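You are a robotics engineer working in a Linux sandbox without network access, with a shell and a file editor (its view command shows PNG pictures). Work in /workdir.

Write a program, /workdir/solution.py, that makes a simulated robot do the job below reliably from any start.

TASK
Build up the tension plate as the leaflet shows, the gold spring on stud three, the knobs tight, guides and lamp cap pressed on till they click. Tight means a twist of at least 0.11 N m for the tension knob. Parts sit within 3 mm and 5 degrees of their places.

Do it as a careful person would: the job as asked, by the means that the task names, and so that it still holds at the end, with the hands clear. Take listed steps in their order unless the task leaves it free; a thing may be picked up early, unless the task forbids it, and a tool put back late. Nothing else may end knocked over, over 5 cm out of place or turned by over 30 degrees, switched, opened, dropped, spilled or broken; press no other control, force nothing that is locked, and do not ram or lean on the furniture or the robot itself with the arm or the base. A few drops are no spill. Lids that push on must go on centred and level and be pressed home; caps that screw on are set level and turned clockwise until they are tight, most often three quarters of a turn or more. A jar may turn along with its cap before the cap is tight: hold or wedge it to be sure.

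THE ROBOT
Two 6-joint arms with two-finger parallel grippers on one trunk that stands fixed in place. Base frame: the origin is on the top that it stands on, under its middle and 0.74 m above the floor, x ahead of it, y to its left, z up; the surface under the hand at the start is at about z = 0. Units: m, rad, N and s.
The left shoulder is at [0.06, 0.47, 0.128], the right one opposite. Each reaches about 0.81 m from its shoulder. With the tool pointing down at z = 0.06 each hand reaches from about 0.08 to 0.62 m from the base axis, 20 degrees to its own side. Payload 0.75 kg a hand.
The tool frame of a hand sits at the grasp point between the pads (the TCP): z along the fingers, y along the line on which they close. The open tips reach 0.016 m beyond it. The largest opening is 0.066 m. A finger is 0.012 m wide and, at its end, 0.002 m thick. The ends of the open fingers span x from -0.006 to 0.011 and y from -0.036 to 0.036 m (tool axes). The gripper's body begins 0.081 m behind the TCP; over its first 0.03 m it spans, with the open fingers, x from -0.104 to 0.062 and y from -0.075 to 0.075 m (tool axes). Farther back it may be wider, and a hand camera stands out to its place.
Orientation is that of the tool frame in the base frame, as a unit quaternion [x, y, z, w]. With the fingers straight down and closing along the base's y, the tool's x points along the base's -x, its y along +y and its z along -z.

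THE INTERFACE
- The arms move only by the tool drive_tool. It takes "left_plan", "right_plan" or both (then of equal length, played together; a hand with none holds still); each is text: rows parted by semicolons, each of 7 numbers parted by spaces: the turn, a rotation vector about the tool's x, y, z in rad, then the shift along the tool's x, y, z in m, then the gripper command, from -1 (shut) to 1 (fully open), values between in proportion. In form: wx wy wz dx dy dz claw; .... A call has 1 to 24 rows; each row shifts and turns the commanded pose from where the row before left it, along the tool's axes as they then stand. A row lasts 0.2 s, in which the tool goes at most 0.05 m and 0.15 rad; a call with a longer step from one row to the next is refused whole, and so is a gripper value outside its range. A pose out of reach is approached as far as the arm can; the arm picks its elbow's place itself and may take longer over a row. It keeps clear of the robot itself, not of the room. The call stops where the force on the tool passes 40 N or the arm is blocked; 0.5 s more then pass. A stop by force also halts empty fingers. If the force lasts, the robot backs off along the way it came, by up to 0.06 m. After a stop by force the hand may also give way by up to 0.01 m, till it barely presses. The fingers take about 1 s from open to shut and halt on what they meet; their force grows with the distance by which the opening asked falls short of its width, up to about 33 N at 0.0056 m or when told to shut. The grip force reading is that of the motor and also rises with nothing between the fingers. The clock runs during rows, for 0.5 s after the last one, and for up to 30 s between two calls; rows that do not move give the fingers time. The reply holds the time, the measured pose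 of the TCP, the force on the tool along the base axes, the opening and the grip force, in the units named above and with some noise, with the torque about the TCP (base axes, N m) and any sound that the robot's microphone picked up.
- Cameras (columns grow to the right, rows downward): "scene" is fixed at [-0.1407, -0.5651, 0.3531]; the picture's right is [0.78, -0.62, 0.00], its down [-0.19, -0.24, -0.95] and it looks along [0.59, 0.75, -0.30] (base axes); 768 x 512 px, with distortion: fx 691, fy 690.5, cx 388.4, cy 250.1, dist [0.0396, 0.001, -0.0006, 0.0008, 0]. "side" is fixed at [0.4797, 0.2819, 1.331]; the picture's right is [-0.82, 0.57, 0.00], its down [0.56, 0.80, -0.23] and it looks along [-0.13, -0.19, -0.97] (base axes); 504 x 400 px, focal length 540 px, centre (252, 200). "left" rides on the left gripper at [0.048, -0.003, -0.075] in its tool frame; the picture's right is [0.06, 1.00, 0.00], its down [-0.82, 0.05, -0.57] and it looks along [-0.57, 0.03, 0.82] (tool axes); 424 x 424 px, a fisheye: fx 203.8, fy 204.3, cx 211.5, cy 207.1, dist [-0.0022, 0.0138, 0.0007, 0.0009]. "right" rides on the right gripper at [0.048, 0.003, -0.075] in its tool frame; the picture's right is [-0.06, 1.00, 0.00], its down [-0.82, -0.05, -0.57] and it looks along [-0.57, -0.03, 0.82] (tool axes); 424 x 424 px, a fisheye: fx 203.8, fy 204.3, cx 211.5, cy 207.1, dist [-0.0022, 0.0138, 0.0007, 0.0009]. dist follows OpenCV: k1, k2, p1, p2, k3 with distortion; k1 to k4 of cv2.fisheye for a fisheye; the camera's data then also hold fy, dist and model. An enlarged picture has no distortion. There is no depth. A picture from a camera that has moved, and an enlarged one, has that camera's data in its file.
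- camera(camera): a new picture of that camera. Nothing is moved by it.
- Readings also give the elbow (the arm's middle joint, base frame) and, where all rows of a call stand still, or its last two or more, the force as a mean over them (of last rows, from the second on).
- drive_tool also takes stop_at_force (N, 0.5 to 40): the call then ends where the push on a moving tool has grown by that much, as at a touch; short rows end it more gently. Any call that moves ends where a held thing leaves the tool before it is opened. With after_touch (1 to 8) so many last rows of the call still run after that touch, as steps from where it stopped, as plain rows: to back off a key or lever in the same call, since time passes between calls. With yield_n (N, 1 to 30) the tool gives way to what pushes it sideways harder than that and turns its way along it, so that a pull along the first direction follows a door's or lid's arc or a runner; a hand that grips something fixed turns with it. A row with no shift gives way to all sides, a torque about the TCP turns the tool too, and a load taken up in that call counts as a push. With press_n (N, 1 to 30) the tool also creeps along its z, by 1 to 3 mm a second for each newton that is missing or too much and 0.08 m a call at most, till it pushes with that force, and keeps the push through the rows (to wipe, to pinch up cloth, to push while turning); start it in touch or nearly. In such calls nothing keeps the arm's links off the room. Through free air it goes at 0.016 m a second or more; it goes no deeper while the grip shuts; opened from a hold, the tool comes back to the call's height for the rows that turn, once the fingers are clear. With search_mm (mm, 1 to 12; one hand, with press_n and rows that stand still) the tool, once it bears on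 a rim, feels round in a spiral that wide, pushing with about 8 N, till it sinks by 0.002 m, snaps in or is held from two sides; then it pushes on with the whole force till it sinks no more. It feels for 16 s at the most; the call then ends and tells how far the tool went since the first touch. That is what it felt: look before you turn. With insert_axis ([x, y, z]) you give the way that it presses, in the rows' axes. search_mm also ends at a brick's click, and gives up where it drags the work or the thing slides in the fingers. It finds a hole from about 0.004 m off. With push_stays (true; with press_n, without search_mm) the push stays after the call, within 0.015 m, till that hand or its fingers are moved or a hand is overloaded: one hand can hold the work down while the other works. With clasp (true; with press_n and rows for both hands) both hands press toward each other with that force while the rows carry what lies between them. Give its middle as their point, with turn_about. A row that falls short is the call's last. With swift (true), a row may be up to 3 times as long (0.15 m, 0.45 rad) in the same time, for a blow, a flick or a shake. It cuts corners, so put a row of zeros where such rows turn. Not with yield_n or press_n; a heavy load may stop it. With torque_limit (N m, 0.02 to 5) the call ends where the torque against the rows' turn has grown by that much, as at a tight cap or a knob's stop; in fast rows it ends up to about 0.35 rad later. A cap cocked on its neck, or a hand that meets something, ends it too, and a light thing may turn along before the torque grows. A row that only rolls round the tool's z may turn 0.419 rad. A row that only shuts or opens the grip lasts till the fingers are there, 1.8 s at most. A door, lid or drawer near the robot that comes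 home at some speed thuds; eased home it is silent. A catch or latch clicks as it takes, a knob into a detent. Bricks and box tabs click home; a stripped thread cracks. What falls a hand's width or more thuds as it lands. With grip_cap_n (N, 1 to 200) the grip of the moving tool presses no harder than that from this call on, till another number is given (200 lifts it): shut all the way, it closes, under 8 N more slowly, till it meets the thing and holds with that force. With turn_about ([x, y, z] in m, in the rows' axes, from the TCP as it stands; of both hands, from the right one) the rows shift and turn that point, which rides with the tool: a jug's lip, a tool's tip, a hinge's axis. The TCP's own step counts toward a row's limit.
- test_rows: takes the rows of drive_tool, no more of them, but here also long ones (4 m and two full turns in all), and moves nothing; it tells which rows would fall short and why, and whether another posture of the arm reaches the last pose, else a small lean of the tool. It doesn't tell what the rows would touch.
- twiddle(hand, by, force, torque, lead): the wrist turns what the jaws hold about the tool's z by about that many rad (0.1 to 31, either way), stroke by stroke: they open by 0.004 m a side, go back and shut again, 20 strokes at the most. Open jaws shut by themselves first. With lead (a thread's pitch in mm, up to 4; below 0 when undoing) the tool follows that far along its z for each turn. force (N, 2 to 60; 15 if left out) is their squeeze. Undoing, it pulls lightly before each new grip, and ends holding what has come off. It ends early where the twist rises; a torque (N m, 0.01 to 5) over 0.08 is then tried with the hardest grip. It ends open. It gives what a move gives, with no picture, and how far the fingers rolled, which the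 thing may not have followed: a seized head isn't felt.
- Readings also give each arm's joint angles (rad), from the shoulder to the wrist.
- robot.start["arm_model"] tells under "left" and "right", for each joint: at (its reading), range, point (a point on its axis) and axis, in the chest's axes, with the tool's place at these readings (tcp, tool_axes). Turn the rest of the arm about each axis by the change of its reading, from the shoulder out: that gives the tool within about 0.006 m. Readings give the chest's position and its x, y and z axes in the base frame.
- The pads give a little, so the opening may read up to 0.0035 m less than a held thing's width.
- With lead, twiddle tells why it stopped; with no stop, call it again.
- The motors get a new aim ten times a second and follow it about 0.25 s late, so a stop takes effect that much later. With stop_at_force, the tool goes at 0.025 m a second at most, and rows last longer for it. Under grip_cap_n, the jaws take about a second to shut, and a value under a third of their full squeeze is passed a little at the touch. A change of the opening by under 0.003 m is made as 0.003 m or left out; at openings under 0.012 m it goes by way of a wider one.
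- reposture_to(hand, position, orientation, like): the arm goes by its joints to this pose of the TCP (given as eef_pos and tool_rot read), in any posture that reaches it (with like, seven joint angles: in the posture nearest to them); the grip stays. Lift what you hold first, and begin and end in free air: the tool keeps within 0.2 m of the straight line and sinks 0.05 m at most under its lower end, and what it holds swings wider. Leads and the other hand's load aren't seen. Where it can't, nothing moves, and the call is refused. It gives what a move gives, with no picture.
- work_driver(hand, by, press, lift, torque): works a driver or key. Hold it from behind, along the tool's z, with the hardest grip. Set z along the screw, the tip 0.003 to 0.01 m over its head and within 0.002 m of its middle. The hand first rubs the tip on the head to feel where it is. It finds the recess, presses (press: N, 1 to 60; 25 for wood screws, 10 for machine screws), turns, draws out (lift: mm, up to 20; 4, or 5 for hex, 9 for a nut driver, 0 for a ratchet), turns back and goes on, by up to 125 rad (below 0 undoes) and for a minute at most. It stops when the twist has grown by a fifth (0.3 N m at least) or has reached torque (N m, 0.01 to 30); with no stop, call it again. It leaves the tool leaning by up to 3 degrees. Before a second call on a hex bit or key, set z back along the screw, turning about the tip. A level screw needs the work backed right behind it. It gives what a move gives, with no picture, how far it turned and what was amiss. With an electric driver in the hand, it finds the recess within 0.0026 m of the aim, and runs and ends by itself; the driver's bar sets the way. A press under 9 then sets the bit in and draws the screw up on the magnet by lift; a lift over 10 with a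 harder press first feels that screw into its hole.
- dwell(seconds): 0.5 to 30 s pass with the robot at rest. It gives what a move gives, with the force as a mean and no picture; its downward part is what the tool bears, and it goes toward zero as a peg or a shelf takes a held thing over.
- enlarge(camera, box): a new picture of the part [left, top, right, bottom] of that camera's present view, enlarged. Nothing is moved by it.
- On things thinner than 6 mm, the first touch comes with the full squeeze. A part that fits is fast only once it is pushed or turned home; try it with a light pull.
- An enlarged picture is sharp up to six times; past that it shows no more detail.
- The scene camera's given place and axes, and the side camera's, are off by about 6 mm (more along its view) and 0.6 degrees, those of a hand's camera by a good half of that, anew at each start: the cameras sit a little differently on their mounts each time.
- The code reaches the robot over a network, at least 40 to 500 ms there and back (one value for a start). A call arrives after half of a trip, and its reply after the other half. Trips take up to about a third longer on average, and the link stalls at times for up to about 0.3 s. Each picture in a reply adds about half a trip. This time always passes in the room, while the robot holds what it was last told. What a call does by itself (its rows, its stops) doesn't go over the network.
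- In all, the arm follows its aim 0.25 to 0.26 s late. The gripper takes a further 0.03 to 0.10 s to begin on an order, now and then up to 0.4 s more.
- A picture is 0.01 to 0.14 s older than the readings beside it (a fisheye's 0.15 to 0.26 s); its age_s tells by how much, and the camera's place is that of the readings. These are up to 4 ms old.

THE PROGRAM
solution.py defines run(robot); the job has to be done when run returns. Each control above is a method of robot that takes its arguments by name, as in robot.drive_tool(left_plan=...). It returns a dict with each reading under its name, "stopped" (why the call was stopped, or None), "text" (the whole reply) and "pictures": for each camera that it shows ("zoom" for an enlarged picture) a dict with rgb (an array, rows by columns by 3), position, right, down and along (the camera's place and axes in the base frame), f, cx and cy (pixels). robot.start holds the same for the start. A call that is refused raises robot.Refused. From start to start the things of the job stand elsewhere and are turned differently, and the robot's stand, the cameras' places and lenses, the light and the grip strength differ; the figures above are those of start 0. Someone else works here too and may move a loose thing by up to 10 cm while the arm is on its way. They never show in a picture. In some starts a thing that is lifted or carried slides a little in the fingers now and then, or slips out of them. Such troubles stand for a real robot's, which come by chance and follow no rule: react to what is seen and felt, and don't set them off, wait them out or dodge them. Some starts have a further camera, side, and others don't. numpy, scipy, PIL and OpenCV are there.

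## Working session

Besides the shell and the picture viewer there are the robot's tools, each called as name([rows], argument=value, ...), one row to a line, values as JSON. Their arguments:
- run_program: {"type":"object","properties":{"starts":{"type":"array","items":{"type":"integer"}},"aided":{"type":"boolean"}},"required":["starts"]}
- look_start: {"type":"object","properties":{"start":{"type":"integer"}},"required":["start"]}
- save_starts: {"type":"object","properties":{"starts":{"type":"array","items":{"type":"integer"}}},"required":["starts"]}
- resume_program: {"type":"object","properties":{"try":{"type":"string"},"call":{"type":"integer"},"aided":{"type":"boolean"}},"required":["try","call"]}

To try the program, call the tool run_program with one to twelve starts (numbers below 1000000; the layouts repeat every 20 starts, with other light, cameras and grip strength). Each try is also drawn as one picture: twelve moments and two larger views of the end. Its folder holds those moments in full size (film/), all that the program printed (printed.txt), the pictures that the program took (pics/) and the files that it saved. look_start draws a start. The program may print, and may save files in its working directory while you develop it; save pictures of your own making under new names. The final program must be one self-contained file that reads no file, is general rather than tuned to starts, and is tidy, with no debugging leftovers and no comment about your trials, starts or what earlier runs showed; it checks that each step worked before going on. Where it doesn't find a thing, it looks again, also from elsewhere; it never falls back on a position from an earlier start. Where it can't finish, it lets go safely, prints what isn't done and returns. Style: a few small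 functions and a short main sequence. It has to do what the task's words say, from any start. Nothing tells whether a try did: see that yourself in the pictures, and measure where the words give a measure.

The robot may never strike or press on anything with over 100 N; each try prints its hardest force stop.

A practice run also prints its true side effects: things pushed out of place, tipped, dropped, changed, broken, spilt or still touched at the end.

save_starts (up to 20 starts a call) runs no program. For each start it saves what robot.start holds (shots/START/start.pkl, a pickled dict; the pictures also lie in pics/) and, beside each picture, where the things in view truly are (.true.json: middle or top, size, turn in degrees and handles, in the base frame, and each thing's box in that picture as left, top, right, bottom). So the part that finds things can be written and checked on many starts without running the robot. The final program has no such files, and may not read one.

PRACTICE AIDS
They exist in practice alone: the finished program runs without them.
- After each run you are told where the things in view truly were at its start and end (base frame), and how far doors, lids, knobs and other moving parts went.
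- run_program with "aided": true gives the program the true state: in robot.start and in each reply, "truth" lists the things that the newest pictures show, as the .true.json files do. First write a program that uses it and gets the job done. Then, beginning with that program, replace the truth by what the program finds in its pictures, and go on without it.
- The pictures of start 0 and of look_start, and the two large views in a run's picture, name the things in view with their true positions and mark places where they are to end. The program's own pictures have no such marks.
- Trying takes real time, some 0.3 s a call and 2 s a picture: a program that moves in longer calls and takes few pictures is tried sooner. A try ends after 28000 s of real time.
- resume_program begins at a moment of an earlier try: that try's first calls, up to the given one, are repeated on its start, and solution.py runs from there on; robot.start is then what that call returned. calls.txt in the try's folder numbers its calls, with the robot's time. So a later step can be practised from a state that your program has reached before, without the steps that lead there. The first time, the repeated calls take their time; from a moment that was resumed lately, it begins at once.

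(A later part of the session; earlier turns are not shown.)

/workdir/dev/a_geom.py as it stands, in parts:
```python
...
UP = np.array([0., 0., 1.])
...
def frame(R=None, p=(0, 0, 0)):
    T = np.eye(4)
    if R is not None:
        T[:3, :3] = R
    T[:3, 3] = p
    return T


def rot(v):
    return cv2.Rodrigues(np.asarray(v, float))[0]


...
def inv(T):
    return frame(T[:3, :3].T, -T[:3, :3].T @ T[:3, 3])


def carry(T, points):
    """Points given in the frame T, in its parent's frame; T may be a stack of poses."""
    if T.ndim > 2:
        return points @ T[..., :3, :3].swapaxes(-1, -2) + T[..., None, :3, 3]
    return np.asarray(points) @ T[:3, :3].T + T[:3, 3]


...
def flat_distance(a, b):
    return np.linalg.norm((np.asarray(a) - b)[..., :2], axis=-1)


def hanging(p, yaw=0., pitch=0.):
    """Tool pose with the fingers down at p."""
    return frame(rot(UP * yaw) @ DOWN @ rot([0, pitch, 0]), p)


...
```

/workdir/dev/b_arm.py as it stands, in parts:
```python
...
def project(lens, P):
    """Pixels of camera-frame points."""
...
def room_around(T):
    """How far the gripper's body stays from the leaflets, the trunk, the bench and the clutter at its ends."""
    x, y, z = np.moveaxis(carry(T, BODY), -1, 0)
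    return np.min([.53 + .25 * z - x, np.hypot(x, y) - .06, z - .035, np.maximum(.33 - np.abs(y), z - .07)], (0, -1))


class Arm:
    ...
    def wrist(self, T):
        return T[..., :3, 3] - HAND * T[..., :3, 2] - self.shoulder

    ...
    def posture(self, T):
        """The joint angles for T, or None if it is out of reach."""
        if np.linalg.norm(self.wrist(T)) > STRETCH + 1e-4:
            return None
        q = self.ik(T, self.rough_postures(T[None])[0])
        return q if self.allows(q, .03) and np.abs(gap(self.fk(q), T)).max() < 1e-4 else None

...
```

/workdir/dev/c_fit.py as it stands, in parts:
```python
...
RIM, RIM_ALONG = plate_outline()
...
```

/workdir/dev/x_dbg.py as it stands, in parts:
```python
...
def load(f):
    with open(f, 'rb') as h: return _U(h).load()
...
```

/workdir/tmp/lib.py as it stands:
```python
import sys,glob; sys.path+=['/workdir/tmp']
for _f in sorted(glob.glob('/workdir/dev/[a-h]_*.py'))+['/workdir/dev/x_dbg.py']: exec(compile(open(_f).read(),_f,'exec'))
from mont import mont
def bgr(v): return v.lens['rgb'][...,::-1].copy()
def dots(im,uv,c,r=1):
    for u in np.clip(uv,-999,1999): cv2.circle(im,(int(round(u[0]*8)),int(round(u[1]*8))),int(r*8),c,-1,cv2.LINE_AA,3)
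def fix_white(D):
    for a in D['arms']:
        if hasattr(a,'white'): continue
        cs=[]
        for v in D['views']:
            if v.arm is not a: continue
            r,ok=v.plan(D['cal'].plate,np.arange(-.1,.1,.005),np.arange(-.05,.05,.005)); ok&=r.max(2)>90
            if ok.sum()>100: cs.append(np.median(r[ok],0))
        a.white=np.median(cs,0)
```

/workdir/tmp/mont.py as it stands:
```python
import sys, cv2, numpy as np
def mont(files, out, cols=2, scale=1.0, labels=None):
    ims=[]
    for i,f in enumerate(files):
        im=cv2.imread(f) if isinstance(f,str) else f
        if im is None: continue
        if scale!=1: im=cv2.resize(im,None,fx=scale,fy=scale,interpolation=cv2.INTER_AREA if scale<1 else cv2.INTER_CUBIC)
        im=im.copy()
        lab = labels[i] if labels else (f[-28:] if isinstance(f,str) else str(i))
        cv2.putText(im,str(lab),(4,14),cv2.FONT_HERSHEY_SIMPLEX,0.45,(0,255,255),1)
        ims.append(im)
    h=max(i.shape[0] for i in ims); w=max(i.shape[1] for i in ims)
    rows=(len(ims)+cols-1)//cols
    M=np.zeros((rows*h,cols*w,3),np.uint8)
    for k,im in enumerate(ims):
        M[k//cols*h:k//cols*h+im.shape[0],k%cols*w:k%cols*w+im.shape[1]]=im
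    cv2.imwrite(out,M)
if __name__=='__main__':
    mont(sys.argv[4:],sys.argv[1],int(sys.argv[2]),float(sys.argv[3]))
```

```bash
cd /workdir && cut -c1-200 runs/015_start19/printed.txt | tail -42; echo; cut -c1-170 runs/016_start19/printed.txt | awk 'NR<4 || NR%4==0'; cat dev/exp5.py | cut -c1-200 | tail -45
```

```text
   open q6 -2.61 tcp [322.46 137.69  86.94] M [-0.02, -0.02, 0.01] F [-0.3, 0.8, -0.3] 0.0363  []
stroke 2 knob foot [321.79 136.12  65.29] tilt [-0.16  0.25] 0.58 in hand [-0.79  1.6  21.64] [([0.366, 0.162, 0.039], -174.0), ([0.314, 0.138, 0.075], 66.0), ([0.427, -0.02, 0.031], 0.0)]
   lower (0.2 2.2 6.4) (1.3 0.9 8.4) (1.8 -0.4 8.7) (2.7 -2.7 7.4) (0.6 -1.2 0.8) (0.1 -1.2 0.3)
   shut q6 2.81 tcp [322.53 136.33  86.06] M [-0.08, 0.01, 0.04] F [2.1, -0.2, 1.5] 0.0231  []
   rolled q6 1.47 tcp [321.54 136.71  85.75] M [0.01, 0.07, 0.06] F [1.0, -0.4, 1.8] 0.0231  []
   rolled q6 0.10 tcp [321.83 137.81  85.1 ] M [0.1, -0.04, 0.01] F [1.4, 0.9, 5.2] 0.0228  []
   rolled q6 -1.23 tcp [323.15 137.93  85.03] M [0.05, 0.15, 0.05] F [1.2, 0.1, 1.7] 0.0228  []
   rolled q6 -2.59 tcp [323.57 136.34  84.98] M [-0.01, -0.11, 0.02] F [2.7, -1.4, 0.2] 0.0224  []
   open q6 -2.59 tcp [320.9  136.01  84.83] M [-0.05, 0.01, 0.0] F [0.9, 0.0, 0.1] 0.0356  []
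stroke 3 knob foot [321.99 136.56  64.44] tilt [-0.28  0.11] 0.53 in hand [ 0.05 -0.96 20.4 ] [([0.366, 0.162, 0.039], -174.0), ([0.314, 0.138, 0.074], 122.0), ([0.427, -0.02, 0.031], 0.0)]
   lower (-2.4 -0.4 7.4) (-1.5 -1.3 9.0) (1.4 -2.1 9.1) (1.9 -2.8 6.3) (1.3 -0.5 0.9) (0.7 0.6 -1.3)
   shut q6 2.78 tcp [322.17 138.31  84.25] M [0.04, 0.09, 0.02] F [0.2, -1.0, 3.4] 0.0234  []
   rolled q6 1.44 tcp [323.51 137.65  84.29] M [0.04, 0.02, 0.04] F [1.7, -3.1, -0.5] 0.0234  []
   rolled q6 0.09 tcp [323.06 136.45  84.37] M [0.01, 0.09, 0.02] F [2.2, -2.0, 2.7] 0.0234  []
   rolled q6 -1.26 tcp [321.8  136.32  84.22] M [0.01, 0.09, 0.06] F [2.6, -3.4, 0.4] 0.0234  []
   rolled q6 -2.61 tcp [321.6  137.4   83.48] M [-0.02, -0.06, 0.01] F [0.9, -1.9, 0.9] 0.0231  []
   open q6 -2.61 tcp [321.19 138.29  83.35] M [-0.01, 0.03, 0.04] F [0.9, -0.8, 0.7] 0.0363  []
stroke 4 knob foot [321.87 136.49  63.8 ] tilt [-0.3   0.12] 0.55 in hand [ 0.62  1.34 19.6 ] [([0.366, 0.162, 0.039], -174.0), ([0.314, 0.138, 0.073], 169.0), ([0.427, -0.02, 0.031], 0.0)]
   lower (-0.3 1.8 7.9) (0.6 0.9 9.0) (1.9 -1.1 9.2) (3.0 -2.3 6.3) (0.0 -0.6 -0.3)
   shut q6 2.81 tcp [322.35 137.03  84.05] M [-0.06, 0.03, -0.02] F [1.4, 0.0, 2.0] 0.0234  []
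   rolled q6 1.46 tcp [322.17 137.14  83.87] M [-0.04, 0.03, 0.03] F [0.9, -0.8, 0.9] 0.0234  []
   rolled q6 0.12 tcp [321.96 137.43  83.34] M [-0.04, 0.05, 0.04] F [1.1, 0.5, 2.8] 0.0234  []
   rolled q6 -1.24 tcp [322.27 137.42  83.14] M [0.01, 0.02, 0.04] F [0.7, 0.3, 0.0] 0.0234  []
   rolled q6 -2.59 tcp [322.37 137.23  82.95] M [-0.15, -0.01, 0.05] F [1.8, -1.4, 0.2] 0.0234  []
   open q6 -2.58 tcp [320.92 137.5   82.9 ] M [-0.02, 0.0, 0.0] F [-0.7, 0.6, 1.1] 0.0363  []
stroke 5 knob foot [321.91 136.54  63.18] tilt [-0.13  0.13] 0.51 in hand [ 0.56  0.55 19.76] [([0.366, 0.162, 0.039], -174.0), ([0.314, 0.138, 0.072], -140.0), ([0.427, -0.02, 0.031], 0.0)]
   lower (-1.1 0.2 7.3) (-1.0 0.0 7.6) (-0.2 -1.0 7.8) (1.6 -3.6 8.2) (0.3 -1.9 1.6) (0.3 -1.3 0.2)
   shut q6 2.79 tcp [322.48 136.93  82.96] M [-0.01, -0.07, 0.04] F [1.1, -0.8, 1.0] 0.0224  []
   rolled q6 1.44 tcp [322.21 136.93  82.79] M [-0.03, 0.02, 0.02] F [0.8, -1.1, 0.3] 0.0224  []
   rolled q6 0.09 tcp [322.22 137.22  82.67] M [-0.01, -0.11, 0.05] F [-0.1, 0.5, 0.3] 0.0224  []
   rolled q6 -1.26 tcp [322.53 137.31  82.47] M [0.04, 0.09, 0.04] F [0.8, -0.6, 3.1] 0.0224  []
   rolled q6 -2.61 tcp [322.52 136.92  82.28] M [-0.09, 0.01, 0.17] F [-0.1, -1.0, 1.5] 0.0224  []
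   open q6 -2.61 tcp [322.52 137.02  81.98] M [0.0, 0.04, 0.02] F [1.2, 0.3, 0.5] 0.0356  []
stroke 6 knob foot [321.59 136.4   62.02] tilt [-0.27  0.13] 0.56 in hand [-1.4   0.75 19.93] [([0.366, 0.162, 0.039], -174.0), ([0.314, 0.138, 0.071], -91.0), ([0.427, -0.02, 0.031], 0.0)]
   lower (0.8 1.8 6.3) (0.4 1.4 6.8) (0.3 0.3 7.4) (1.5 -2.2 7.6) (2.3 -3.6 4.4) (0.2 -1.0 -1.9)
   shut q6 2.81 tcp [322.57 136.73  81.83] M [0.02, -0.05, -0.04] F [1.5, 0.7, 3.2] 0.0234  []
   rolled q6 2.30 tcp [322.2  136.44  81.38] M [-0.01, 0.09, -0.06] F [0.6, -1.7, 1.0] 0.0228 stopped in row 3 (left hand): the torque grew by the amount asked; the commanded pose is n []
   more q6 2.28 tcp [322.1  136.34  81.38] M [0.02, 0.11, -0.04] F [-0.4, 1.0, 2.7] 0.0228 stopped in row 3 (left hand): the torque grew by the amount asked; the commanded pose is n []
   more q6 2.27 tcp [322.1  136.14  81.39] M [0.07, 0.18, -0.07] F [1.0, -1.2, 2.2] 0.0228 stopped in row 3 (left hand): the torque grew by the amount asked; the commanded pose is n []
   open q6 2.27 tcp [321.87 136.83  81.34] M [-0.04, -0.01, 0.02] F [0.3, 0.4, 0.6] 0.0356  []
stroke 7 knob foot [322.06 137.36  61.94] tilt [-0.07 -0.05] 0.62 in hand [-0.74  0.63 19.38] [([0.366, 0.162, 0.039], -174.0), ([0.314, 0.138, 0.071], -96.0), ([0.427, -0.02, 0.031], 0.0)]
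plate moved [ 0.5  -0.51 -0.59  1.95  4.18 -2.24]

   shut q6 2.31 tcp [322.18 136.64  81.24] M [0.04, 0.36, 0.04] F [2.0, -0.6, -0.6] 0.0221  []
[([0.366, 0.162, 0.039], -174.0), ([0.314, 0.138, 0.071], -95.0)]
   step q6 2.30 tcp [322.2  136.64  81.26] M [-0.01, 0.18, 0.18] F [1.2, -1.8, -2.1] 0.0221  []
       [([0.366, 0.162, 0.039], -174.0), ([0.314, 0.138, 0.071], -96.0)] 32.3
       [([0.366, 0.162, 0.039], -174.0), ([0.314, 0.138, 0.071], -98.0)] 33.0
       [([0.366, 0.162, 0.039], -174.0), ([0.314, 0.138, 0.071], -100.0)] 32.9
       [([0.366, 0.162, 0.039], -174.0), ([0.314, 0.138, 0.071], -102.0)] 32.2
       [([0.366, 0.162, 0.039], -174.0), ([0.314, 0.138, 0.071], -104.0)] 32.5
       [([0.366, 0.162, 0.039], -174.0), ([0.314, 0.139, 0.071], -107.0)] 32.5
       [([0.366, 0.162, 0.039], -174.0), ([0.314, 0.139, 0.071], -109.0)] 32.5
       [([0.366, 0.162, 0.039], -174.0), ([0.314, 0.139, 0.071], -111.0)] 33.0
       [([0.366, 0.162, 0.039], -174.0), ([0.314, 0.139, 0.071], -113.0)] 32.4
       [([0.366, 0.162, 0.039], -174.0), ([0.314, 0.139, 0.071], -115.0)] 32.9
       [([0.366, 0.162, 0.039], -174.0), ([0.314, 0.139, 0.071], -117.0)] 33.2
       [([0.366, 0.162, 0.039], -174.0), ([0.314, 0.139, 0.071], -119.0)] 32.5
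       [([0.366, 0.162, 0.039], -174.0), ([0.314, 0.139, 0.071], -121.0)] 32.4
       [([0.366, 0.162, 0.039], -174.0), ([0.314, 0.139, 0.071], -122.0)]
                # look from several sides
                for _ in range(3000):
                    T=turned(hanging(p,rng.uniform(-3,3)),np.r_[rng.normal(0,.4,2),0],p); T=nudge(T,[-.015,0,-.085,0,0,0])
                    slant=angle(p-(T@a.mount)[:3,3],-UP)
                    if a.posture(T) is not None and room_around(T)>.01 and T[2,3]>.095 and slant>min(.16*k,.8-_*.0003): break
                else: continue
                a.travel(T); D['multi'].append((kind.name,p.copy(),a.look(box(p,.017))))
            if kind is GUIDE: break
            a.travel(hanging([p[0],p[1],z0+.06])); v=a.look(box(p,.02))
            T,_,sh=place_part(v,kind,p,[UP]); e=v.eye[:3,3]; m=carry(T,kind.middle); m=e+(m-e)*(p[2]-e[2])/(m[2]-e[2])
            print(kind.name,p*1e3,m*1e3,sh)
            tips=np.r_[m[:2],z0+kind.hold]
            a.set_jaws(2*kind.radius+.014)
            a.move(raised(hanging(tips)@frame(p=-GRIP),.016)); lower(a,GRIP,tips,[10,6,3,1,0,0,0]); say(a,'at')
            D['hand'].append((kind.name,'before',a.look(box(carry(a.pose,GRIP),.02))))
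            a.set_jaws(0,kind.force); say(a,'shut')
            held=inv(a.pose)@np.r_[m[:2],z0,1]; print('held',held[:3]*1e3); held=held[:3]; held[1]=0
            D['hand'].append((kind.name,'shut',a.look(box(carry(a.pose,GRIP),.02))))
            a.shift(UP*.03,rows=4); say(a,'up'); a.travel(raised(a.pose,SAFE-a.pose[2,3]))
            D['hand'].append((kind.name,'up',a.look(box(carry(a.pose,GRIP),.018))))
            site=STUDS[2] if kind is not CAP else LAMP; top=STUD_HEIGHT if kind is not CAP else .010
            yaw=np.arctan2(plate[1,0],plate[0,0])+np.pi/2
            G=lambda h:frame(plate[:3,:3]@rot(UP*np.pi/2)@DOWN,carry(plate,site+UP*h))@frame(p=-held)
            a.travel(G(top+.016)); v=a.look(); T,Cv,sides=fit_plate(v,plate,spread((.005,.005,.001),(.003,.003,.03)),(6,4,3,2,1.5,1.5))
            print('plate',gap(plate,v.eye@T)*1e3,sides,np.sqrt(np.diag(Cv))*1e3); D['plate'].append(v); plate=v.eye@T
            D['hand'].append((kind.name,'over',a.look(box(carry(a.pose,GRIP),.018))))
            lower(a,held,carry(plate,site+UP*top),[11,8,6,4,2,1]); say(a,'gate')
            D['hand'].append((kind.name,'gate',a.look(box(carry(a.pose,GRIP),.025))))
            if kind is KNOB:
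                lower(a,held,carry(plate,site+UP*top),[-1,-3,-5],stop_at_force=6); say(a,'knob on')
                D['hand'].append((kind.name,'on',a.look(box(carry(a.pose,GRIP),.025))))
                save(D,f'state{robot.n}.pkl')
                for k in range(3):
                    r=robot.twiddle(hand='left',by=12,force=20,torque=.14,lead=1); a.note(r); say(a,'twiddle'); a.claw=a.reading('opening')/.033-1
                    D['hand'].append((kind.name,'tw',a.look(box(carry(a.pose,GRIP),.025))))
            elif kind is CAP:
                lower(a,held,carry(plate,site),[8,6,4,2,0,0,0],stop_at_force=15); say(a,'cap on')
                a.drive([],hold=12,press_n=28); say(a,'press')
            else:
                rest=max(seat+.0008,.001-kind.hold)
                lower(a,held,carry(plate,site+UP*rest),[(top-rest)*1000-2,(top-rest)*1000-5,18,12,6,3,1,0,0],stop_at_force=10); say(a,'down')
            a.set_jaws(2*kind.radius+.01); say(a,'open'); a.shift(UP*.045,rows=5)
            D['hand'].append((kind.name,'after',a.look(box(carry(plate,site+UP*.02),.025))))
    finally:
        save(D,'data.pkl'); pickle.dump(robot.log,open('log.pkl','wb'))
```

```bash
cd /workdir && grep -E 'step|shut|open' runs/016_start19/printed.txt | cut -c1-100; python3 - <<'E'
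import pickle
L=pickle.load(open('runs/028_start4/log.pkl','rb'))
for n,name,kw,r in L:
    if r.get('heard'): print(n,r['heard'])
print(L[-3][3].keys()); print(L[-3][3]['text'])
E
```

```text
   shut q6 2.31 tcp [322.18 136.64  81.24] M [0.04, 0.36, 0.04] F [2.0, -0.6, -0.6] 0.0221  []
   step q6 2.30 tcp [322.2  136.64  81.26] M [-0.01, 0.18, 0.18] F [1.2, -1.8, -2.1] 0.0221  []
   step q6 2.28 tcp [322.19 136.63  81.25] M [0.0, 0.23, 0.19] F [1.2, -1.1, -1.0] 0.0221  []
   step q6 2.26 tcp [322.22 136.73  81.27] M [0.07, 0.38, 0.2] F [1.2, -1.6, -0.6] 0.0221  []
   step q6 2.24 tcp [322.24 136.73  81.19] M [0.19, 0.44, 0.19] F [1.6, -1.6, 2.9] 0.0221  []
   step q6 2.21 tcp [322.14 136.73  81.3 ] M [-0.11, -0.01, 0.17] F [-0.9, 0.2, -1.1] 0.0221  []
   step q6 2.20 tcp [322.14 136.73  81.2 ] M [0.02, 0.2, 0.19] F [-1.0, 1.4, 4.8] 0.0221  []
   step q6 2.17 tcp [322.15 136.72  81.31] M [-0.13, 0.02, 0.21] F [0.1, 0.7, -2.2] 0.0221  []
   step q6 2.16 tcp [322.15 136.72  81.19] M [-0.01, 0.2, 0.23] F [-0.3, 0.2, 2.3] 0.0221  []
   step q6 2.14 tcp [322.13 136.73  81.3 ] M [-0.18, 0.1, 0.25] F [-0.9, -0.4, -2.0] 0.0221  []
   step q6 2.12 tcp [322.13 136.73  81.29] M [-0.05, 0.2, 0.25] F [0.6, 0.1, -1.8] 0.0221  []
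   step q6 2.10 tcp [322.13 136.73  81.29] M [0.05, 0.23, 0.25] F [-0.3, -0.3, 2.0] 0.0221  []
   step q6 2.08 tcp [322.14 136.72  81.29] M [-0.19, 0.12, 0.27] F [0.2, 0.0, -1.7] 0.0221  []
   step q6 2.06 tcp [322.14 136.72  81.19] M [0.04, 0.14, 0.28] F [-0.4, -1.0, 2.9] 0.0221  []
   step q6 2.05 tcp [322.12 136.73  81.28] M [-0.14, 0.1, 0.28] F [-0.9, -0.2, -1.4] 0.0221  []
   step q6 2.02 tcp [322.03 136.72  81.28] M [0.1, 0.35, 0.3] F [1.6, -0.6, -1.8] 0.0221  []
   step q6 2.00 tcp [322.04 136.72  81.29] M [-0.02, 0.17, 0.33] F [-0.3, 1.4, 2.0] 0.0221  []
   step q6 1.99 tcp [322.04 136.72  81.29] M [-0.11, 0.18, 0.33] F [-1.6, -0.6, 2.8] 0.0221  []
   step q6 1.96 tcp [322.04 136.73  81.3 ] M [0.18, 0.33, 0.31] F [0.0, -1.4, -2.3] 0.0221  []
   step q6 1.95 tcp [322.04 136.73  81.2 ] M [0.07, 0.19, 0.41] F [-1.0, 0.9, 2.3] 0.0221  []
   step q6 1.92 tcp [322.06 136.72  81.32] M [-0.09, 0.08, 0.32] F [0.0, -0.3, -2.5] 0.0221  []
   step q6 1.91 tcp [322.03 136.73  81.19] M [0.02, 0.27, 0.38] F [-1.1, -0.6, 2.0] 0.0221  []
   step q6 1.88 tcp [321.95 136.72  81.21] M [-0.07, 0.12, 0.31] F [1.8, -2.4, -2.5] 0.0221  []
   step q6 1.87 tcp [321.93 136.73  81.19] M [-0.07, 0.21, 0.39] F [0.9, -2.1, 1.7] 0.0221  []
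   step q6 1.85 tcp [321.92 136.73  81.18] M [-0.14, 0.16, 0.34] F [-0.1, -1.2, -2.5] 0.0221  []
   step q6 1.82 tcp [321.94 136.72  81.2 ] M [0.21, 0.4, 0.35] F [0.2, -1.5, -2.1] 0.0221  []
   step q6 1.80 tcp [321.86 136.72  81.21] M [0.16, 0.25, 0.34] F [0.2, -2.1, 0.8] 0.0221  []
   open q6 1.79 tcp [322.88 137.35  81.43] M [0.01, 0.02, 0.03] F [-0.3, -0.2, 0.0] 0.0363  []
175 snap
dict_keys(['stopped', 'text', 't', 'left_eef_pos', 'left_tool_rot', 'left_ft_force', 'left_mean force', 'left_moment', 'left_opening', 'left_grasp_force', 'left_joint angles', 'left_elbow', 'right_eef_pos', 'right_tool_rot', 'right_ft_force', 'right_mean force', 'right_moment', 'right_opening', 'right_grasp_force', 'right_joint angles', 'right_elbow', "left joints allow a turn about the tool's z of", 'chest position', 'chest axes'])
t: 767.4
left_eef_pos: [0.4036, 0.0927, 0.1208]
left_tool_rot: [0.739, 0.672, -0.038, -0.031]
left_ft_force: [-1.8, 1.7, -1.1]
left_mean force: [-1.48, 1.53, -1.22]
left_moment: [0.03, -0.01, -0.04]
left_opening: 0.0661
left_grasp_force: 0.1
left_joint angles: [0.803, 0.623, 0.0, 1.004, 0.073, 1.58, -0.864]
left_elbow: [0.2149, 0.3092, 0.3369]
right_eef_pos: [0.3029, -0.448, 0.2611]
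right_tool_rot: [0.015, 1.0, 0.009, 0.019]
right_ft_force: [0.7, -1.0, 0.6]
right_mean force: [0.24, 0.07, 0.02]
right_moment: [-0.02, -0.01, 0.0]
right_opening: 0.0266
right_grasp_force: 0.0
right_joint angles: [0.079, -0.4, 0.0, 1.861, 0.014, 1.644, 0.108]
right_elbow: [-0.0019, -0.4751, 0.4279]
left joints allow a turn about the tool's z of: [2.094, -3.84]
chest position: [-0.0, -0.0001, 0.1281]
chest axes: [[1.0, 0.0, 0.0], [0.0, 1.0, 0.0], [0.0, 0.0, 1.0]]
```

```bash
cd /workdir && cut -c1-175 runs/028_start4/printed.txt
```

```text
(no output)
```

```bash
cd /workdir && ls runs/028_start4; cut -c1-165 runs/028_start4/dbg.txt; grep -n "def dbg" -A4 runs/028_start4/solution.py | head
```

```text
calls.txt
dbg.txt
film
film.png
log.pkl
pics
printed.txt
seen.pkl
solution.py
state82.pkl
[82 245] real 160.45492935180664 [('thread guide', array([ 237.2 , -277.34,   20.  ])), ('thread guide', array([205.46, -22.48,  20.  ])), ('lamp cap', array([280.86
[87 260] measured thread guide spot [205.46 -22.48  20.  ] foot [203.93 -35.9   14.36] axis [0.07 1.   0.  ] [0.32 0.65]
[87 260]  route 0.1 right -90 left 0 least 0.1
[90 270]   grasp right lean 0 stretch 0.472 moved [-0.68 -0.09  0.16] 0.67
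[95 279]    at [0.44 0.16 0.41] False
[98 284]    load thread guide [ 4.71  0.59 12.47] change [ 0.05  0.59 -0.16  0.4  -0.48 -0.  ] 0.49 0.0047
[101 293]    load thread guide [ 4.72  0.66 12.64] change [ 0.17  0.07 -0.01  1.23  0.48  0.  ] 0.45 0.0047
[101 293]   meet right [0.25 0.05 0.23] [ 50.13  31.13  71.9   73.98  79.35 -98.06] [  68.1     0.22   71.94   -2.58   89.61 -159.97]
[106 304]    offered [ 0.95 -0.86 -0.17 -1.67  0.   -0.  ] 0.79
[108 310]   grasp left lean 18 stretch 0.485 moved [0.19 0.16 0.07] 0.71
[114 320]    at [ 0.28  0.38 -1.2 ] False
[120 337]    load thread guide [ 6.31 -0.12 28.21] change [-1.61 -0.12 -0.5   0.16  1.55 -0.  ] 0.35 0.0121
[123 345]    plate [-0.78  0.83 -0.94 -1.12 -5.85 -0.17] [1.   0.32 0.54 0.95]
[125 348]    plate [-0.09 -0.44 -1.06  1.03 -2.59 -4.09] [0.77 0.   0.15 0.95]
[126 348]    load thread guide [ 6.3  -0.12 28.11] change [ 0.01  0.01  0.1   0.16  0.45 -0.  ] 0.43 0.0113
[131 357]     gate [0.84 0.17 2.58] tilt [-0.38 -0.53] [0. 0. 0. 0. 0. 0.] []
[134 362]     in [ 0.89 -0.03 -1.62] tilt [-0.42 -0.42] [ 1.6   1.    7.3   0.1  -0.03 -0.01] []
[137 366]    plate [-0.07 -0.34 -0.11  1.38 -2.12 -0.22] [0.81 0.   0.11 0.97]
[138 366]    load thread guide [ 6.86  0.01 28.18] change [-0.55  0.12 -0.09  0.31  1.06 -0.  ] 0.39 0.0113
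[143 375]     gate [ 0.99 -1.13  4.78] tilt [-1.46  1.11] [0. 0. 0. 0. 0. 0.] []
[146 380]     in [-0.06  0.37 -1.72] tilt [-1.5   1.48] [ 0.9   1.1   1.5   0.02 -0.01 -0.01] ["stopped in row 3 (left hand): the force on the tool changed by as muc
[149 384]    plate [ 0.3   0.25  0.09  1.26 -2.01 -0.1 ] [0.8  0.   0.11 0.92]
[150 384]    load thread guide [ 6.97  0.05 28.09] change [-0.12  0.05  0.08  0.14  0.42  0.  ] 0.55 0.0113
[155 393]     gate [0.21 0.66 2.48] tilt [-0.71  0.3 ] [0. 0. 0. 0. 0. 0.] []
[158 398]     in [ 0.42 -1.13 -2.84] tilt [-0.71  0.57] [ 0.9   0.7   3.4  -0.04  0.03 -0.02] []
[158 398] MODE drop
[161 403]    plate [-0.17 -0.23  0.25  0.88 -2.81  0.35] [0.99 0.   0.27 0.97]
[162 403]   inspect thread guide [-0.08 -1.5   4.14 -0.65 -0.78 -0.  ] 0.52
[165 409]    plate [ 0.1   0.33 -0.08  0.94 -2.14 -0.02] [0.85 0.   0.23 0.97]
[171 420]    top touch [ 0.99 -1.9   7.66] [ 0.5   0.8   7.2   0.07 -0.04  0.05] []
[172 422]    top 8 [ 0.78 -1.8   7.49] [ 0.46 -1.21  8.27 -0.02 -0.07  0.04] []
[173 424]    top 13 [ 0.99 -1.74  7.21] [-0.1   0.51 10.45  0.01 -0.07 -0.03] []
[174 426]    top 18 [ 0.78 -1.54  6.5 ] [-0.65 -1.81 15.02 -0.07 -0.06  0.01] []
[175 428]    top 23 [ 0.36 -1.13  2.78] [ 2.12 -2.23 17.47  0.02 -0.17  0.01] ['heard: snap']
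[176 431]    top 0 [ 0.22 -1.45  2.67] [ 0.21 -0.65  1.06 -0.1  -0.05 -0.01] []
[179 436]    plate [-0.11 -0.04  0.18  0.6  -3.9   0.72] [1.   0.   0.39 0.97]
[180 436]   inspect thread guide [-0.47 -0.72 -2.07 -0.91 -1.22 -0.  ] 0.39
[180 436] real 418.8520302772522
[186 454] measured thread guide spot [ 494.17 -196.1    20.  ] foot [ 509.05 -185.34   13.88] axis [-0.79 -0.61  0.02] [0.23 0.73]
[186 454]  route 10.2 right 65 left 0 least 10.2
[189 462]   grasp right lean 29 stretch 0.447 moved [-0.22 -0.12  0.18] 0.77
[195 473]    at [-0.32 -0.83 -1.96] False
[198 478]    load thread guide [ 2.87  0.58 16.47] change [-0.35  0.58  0.7   0.98 -0.6   0.  ] 0.69 0.0047
[201 488]    load thread guide [ 2.74  0.68 16.11] change [ 0.38  0.1   0.03  0.01 -1.17 -0.  ] 0.81 0.0045
[201 488]   meet right [0.24 0.05 0.23] [ 59.71  16.2   80.18  38.93  55.43 128.36] [ 56.93  -0.64  74.37  13.16  88.6  159.61]
[206 499]    offered [-3.68 -0.86  0.5   0.22 -0.77 -0.  ] 0.78
[210 513]   grasp left lean 23 stretch 0.472 moved [-0.12  0.71  0.08] 0.86
[215 522]    at [-0.4  -0.25 -0.24] False
[221 538]    load thread guide [ 3.06 -0.13 28.96] change [ 0.28 -0.13  0.01  0.22 -0.39  0.  ] 0.56 0.0115
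[224 550]    plate [ 0.45  0.62  0.22  0.17 -6.49  3.66] [0.81 1.   0.92 0.78]
[226 552]    plate [ 0.12  0.1   0.2  -1.1  -2.95 -3.13] [0.57 0.84 0.26 0.76]
[227 552]    load thread guide [ 2.97  0.14 29.09] change [ 0.09  0.27 -0.13  0.65 -0.12  0.  ] 0.43 0.0115
[232 562]     gate [-0.25  0.76  1.73] tilt [-0.18 -0.38] [0. 0. 0. 0. 0. 0.] []
[235 566]     in [ 0.13  0.64 -0.08] tilt [-0.17 -0.38] [-2.5   3.2   5.6   0.06  0.05  0.04] []
[238 571]    plate [-0.31 -0.32 -0.22 -0.87 -5.7   1.97] [0.54 0.86 0.53 0.7 ]
[239 571]    load thread guide [ 2.84  0.25 29.21] change [ 0.13  0.11 -0.12  0.09  0.22  0.  ] 0.47 0.0115
[244 580]     gate [0.92 0.34 3.22] tilt [-0.66  1.26] [0. 0. 0. 0. 0. 0.] []
[247 585]     in [ 0.57 -0.91 -1.38] tilt [-0.99  1.73] [0.1  0.7  3.5  0.   0.03 0.02] []
[250 589]    plate [-0.11 -0.    0.23 -0.8  -6.93  0.74] [0.61 0.92 0.62 0.73]
[251 589]    load thread guide [ 2.75  0.3  29.39] change [ 0.09  0.05 -0.18  0.18  0.08  0.  ] 0.48 0.0115
[255 597]     gate [0.2  0.13 2.29] tilt [-0.75  0.58] [0. 0. 0. 0. 0. 0.] []
[257 600]     in [ 0.84 -0.82 -1.14] tilt [-0.97  0.69] [ 1.5  -0.4   0.4   0.    0.   -0.01] ["stopped in row 3 (left hand): the force on the tool changed by as muc
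[258 603] TROUBLE not in
[262 613] real 681.3782994747162
[267 626] measured thread guide spot [ 237.2  -277.34   20.  ] foot [ 224.37 -278.71    7.1 ] axis [ 1.    0.07 -0.01] [0.18 0.69]
[267 626]  route 2.0 right -90 left 0 least 2.0
[270 635]   grasp right lean 0 stretch 0.271 moved [-0.12  0.23  0.14] 0.79
[275 644]    at [-0.13  0.7   3.13] STOP
[278 649]    load thread guide [ 3.61  0.5  12.96] change [-0.82  0.5   1.42  1.29  0.21  0.  ] 0.33 0.0047
[281 660]    load thread guide [ 3.65  0.72 13.17] change [ 0.2   0.22 -0.04  0.83  0.22 -0.  ] 0.39 0.0047
[281 660]   meet right [0.25 0.05 0.23] [ 49.91  31.48  71.26  73.53  79.76 -97.56] [  67.59   -1.19   74.12   -2.16   87.51 -160.3 ]
[286 671]    offered [ 3.63 -1.77  0.78 -2.82 -0.03 -0.  ] 0.78
[288 678]   grasp left lean 19 stretch 0.479 moved [0.02 0.69 0.02] 0.74
[293 686]    at [ 0.42 -0.14 -0.41] False
[299 703]    load thread guide [ 3.82 -0.09 27.77] change [ 0.45 -0.09  0.05  0.31 -0.6   0.  ] 0.66 0.0113
[302 711]    plate [-0.3  -0.06 -0.69 -0.56 -4.68  0.22] [0.85 1.   0.7  0.68]
[304 714]    plate [ 0.15  0.34  0.02 -0.59 -3.37 -0.79] [0.57 1.   0.12 0.3 ]
[305 714]    load thread guide [ 4.39 -0.05 28.37] change [-0.58  0.03 -0.6  -0.03  0.24  0.  ] 0.4 0.0113
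[310 723]     gate [-0.79  0.47  4.53] tilt [ 0.51 -0.59] [0. 0. 0. 0. 0. 0.] []
[312 726]     in [ 1.28 -2.15  2.07] tilt [-0.09 -0.04] [ 0.5  -2.3   0.4  -0.05  0.   -0.02] ["stopped in row 3 (left hand): the force on the tool changed by as muc
[315 730]    plate [-0.18  0.14  0.04 -1.01 -4.04 -0.45] [0.69 1.   0.19 0.32]
[316 730]    load thread guide [ 4.13 -0.03 28.61] change [ 0.26  0.02 -0.24 -0.15  0.09  0.  ] 0.56 0.0113
[320 738]     gate [0.53 0.04 4.26] tilt [-0.27  0.6 ] [0. 0. 0. 0. 0. 0.] []
[323 743]     in [ 0.65 -0.22 -0.58] tilt [-0.6   1.21] [ 0.4  -0.2   3.8  -0.02 -0.01 -0.01] []
[326 747]    plate [ 0.17 -0.25 -0.36 -0.85 -4.71  0.57] [0.61 1.   0.43 0.43]
[327 747]    load thread guide [ 3.9  -0.19 28.81] change [ 0.23 -0.16 -0.2  -0.21 -0.49  0.  ] 0.59 0.0113
[331 755]     gate [ 0.38 -0.21  3.57] tilt [-0.41  1.05] [0. 0. 0. 0. 0. 0.] []
[334 759]     in [ 0.41 -0.09 -1.45] tilt [-0.7   1.25] [-0.4  -0.9   6.4   0.04 -0.02  0.02] []
[335 762] TROUBLE not in
[339 772] real 952.9089813232422
1300:def dbg(*a):
1301-    r = _R[0]
1302-    print(f'[{r.n} {next((l[3]["t"] for l in r.log[::-1] if "t" in l[3]), 0):.0f}]' if r is not None and r.log else '', *a, file=open('dbg.txt', 'a'))
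1303-def old_bench(robot, f):
1304-    D = load(f); fix_white(D); b = Bench.__new__(Bench); b.arms = D['arms']; b.plate = D['cal'].plate; b.loose = []
--
1327:def dbg_save(tag, o):
1328-    if _R[0] is not None: _S.append((_R[0].n, tag, _freeze(o)))
1329-def dump(robot):
1330-    pickle.dump(robot.log, open('log.pkl', 'wb')); save(_S, 'seen.pkl')
```

```bash
cd /workdir && cp -r dev tmp/dev_bak2 && cat > tmp/q2.py <<'E'
exec(open('tmp/lib.py').read())
B=load('runs/028_start7/state102.pkl')
def cover(ST):
    X,Y=np.meshgrid(np.arange(.1,.55,.02),np.arange(-.02,.56,.02)); P=np.dstack([X,Y,0*X+.015]); n=0*X; best=0*X+9
    a=B.arms[0]; out=[]
    for x,y,z,p in ST:
        T=hanging([x,y,z],pitch=p); eye=T@a.mount
        ok=1
        for d in ([.02,0,0],[-.02,0,0],[0,.02,0],[0,-.02,0]):
            u,v=np.moveaxis(project(a.lens,carry(inv(eye),P+d))-[a.lens['cx'],a.lens['cy']],-1,0)
            ok=ok&(np.hypot(u,v)<203)&((v<-42)|(np.abs(u)<55))
        sl=np.arctan2(flat_distance(P,eye[:3,3]),eye[2,3]-.015); ok=ok&(sl<.75); n+=ok; best=np.where(ok,np.minimum(best,sl),best)
        print(x,y,z,p,a.posture(T) is not None,round(np.linalg.norm(a.wrist(T)),3),round(room_around(T),3))
    for r,b in zip(n,best): print(''.join(str(int(c)) if c else '.' for c in r),''.join(str(int(c*10)) if c<9 else '.' for c in b))
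    for px,py,yaw in [(.202,.036,176),(.18,.161,4),(.296,.009,168),(.396,.079,179),(.39,.2,78),(.326,.01,-87),(.336,.221,-18),(.305,.107,-21),(.345,.2,90),(.25,.1,0),(.22,.1,90)]:
        pl=frame(rot(UP*np.radians(yaw)),[px,py,.03]); sc=[]
        for a in B.arms:
          for x,y,z,p in ST:
            eye=hanging([x,y*a.sign,z],pitch=p)@a.mount
            u,v=(project(a.lens,carry(inv(eye)@pl,RIM))-[a.lens['cx'],a.lens['cy']]).T
            on=(np.hypot(u,v)<200)&((v<-42)|(np.abs(u)<55))
            sc.append(min(on[RIM_ALONG@d>.5].mean() for d in ([1,0,0],[0,1,0],[-1,0,0],[0,-1,0])))
        print(px,py,yaw,np.sort(sc)[::-1][:4])
cover([(.27,.45,.21,0),(.41,.45,.21,-.2),(.41,.26,.21,-.2),(.27,.26,.21,.1),(.24,.07,.22,.15),(.31,.12,.23,-.1),(.39,.08,.21,-.2)])
E
python3 tmp/q2.py
```

```text
0.27 0.45 0.21 0 True 0.352 0.221
0.41 0.45 0.21 -0.2 True 0.417 0.112
0.41 0.26 0.21 -0.2 True 0.467 0.112
0.27 0.26 0.21 0.1 True 0.419 0.21
0.24 0.07 0.22 0.15 True 0.537 0.135
0.31 0.12 0.23 -0.1 True 0.516 0.191
0.39 0.08 0.21 -0.2 True 0.56 0.132
11111112211122221111... 44333223344433344556...
111111332212222211111.. 433222222342233344556..
11111233333333332221111 33221112223222233445666
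11111233333333344331111 33211111223111223445566
11112233333333344443211 32210001122001223445566
11122333333333444443321 32210001111001123345566
11122333333333444443321 33211110011001223445566
11122333333334444443321 33221110001111233445566
11222333323334444443321 43322210011222233455666
11222333222223344443311 44333211112233334455677
1122233322223333333321. 4443322222222233344556.
12222234332333333444211 54332222223322223344566
12222244333344444332111 54322111122311122344556
12222244333344444442111 63321100112300122344556
12222344333344544443211 63321100112300112334556
.2222344333334544443211 .3321100112300122344556
.2223333333335444333211 .4322111122311123344556
.2223333333334333333211 .4332222223322223345566
.112222333322323333221. .443332223343333344556.
.11222223322332222222.. .44333333344333344455..
..12222233223222222221. ..43222223342223344556.
..122222221123333332111 ..522111223311223344556
..222222221123333332111 ..321111122311122344556
..122222221123333332111 ..221000122300112344556
..122222221122333332111 ..221000122300112344556
..122222211122333321111 ..321111122311122344556
..112222211122222221111 ..322211223311223344556
...11111111112222221111 ...32222233422233445566
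...11111111.1111112111. ...33333334.3333444556.
...11111111.111111111.. ...44333444.444444556..
0.202 0.036 176 [0.78 0.27 0.   0.  ]
0.18 0.161 4 [0.41 0.   0.   0.  ]
0.296 0.009 168 [0.46 0.32 0.22 0.  ]
0.396 0.079 179 [1.   0.58 0.   0.  ]
0.39 0.2 78 [1.   0.59 0.24 0.08]
0.326 0.01 -87 [1.   1.   0.05 0.05]
0.336 0.221 -18 [0.69 0.51 0.01 0.  ]
0.305 0.107 -21 [0.84 0.72 0.   0.  ]
0.345 0.2 90 [0.55 0.27 0.   0.  ]
0.25 0.1 0 [0.81 0.   0.   0.  ]
0.22 0.1 90 [0.74 0.49 0.05 0.  ]
```

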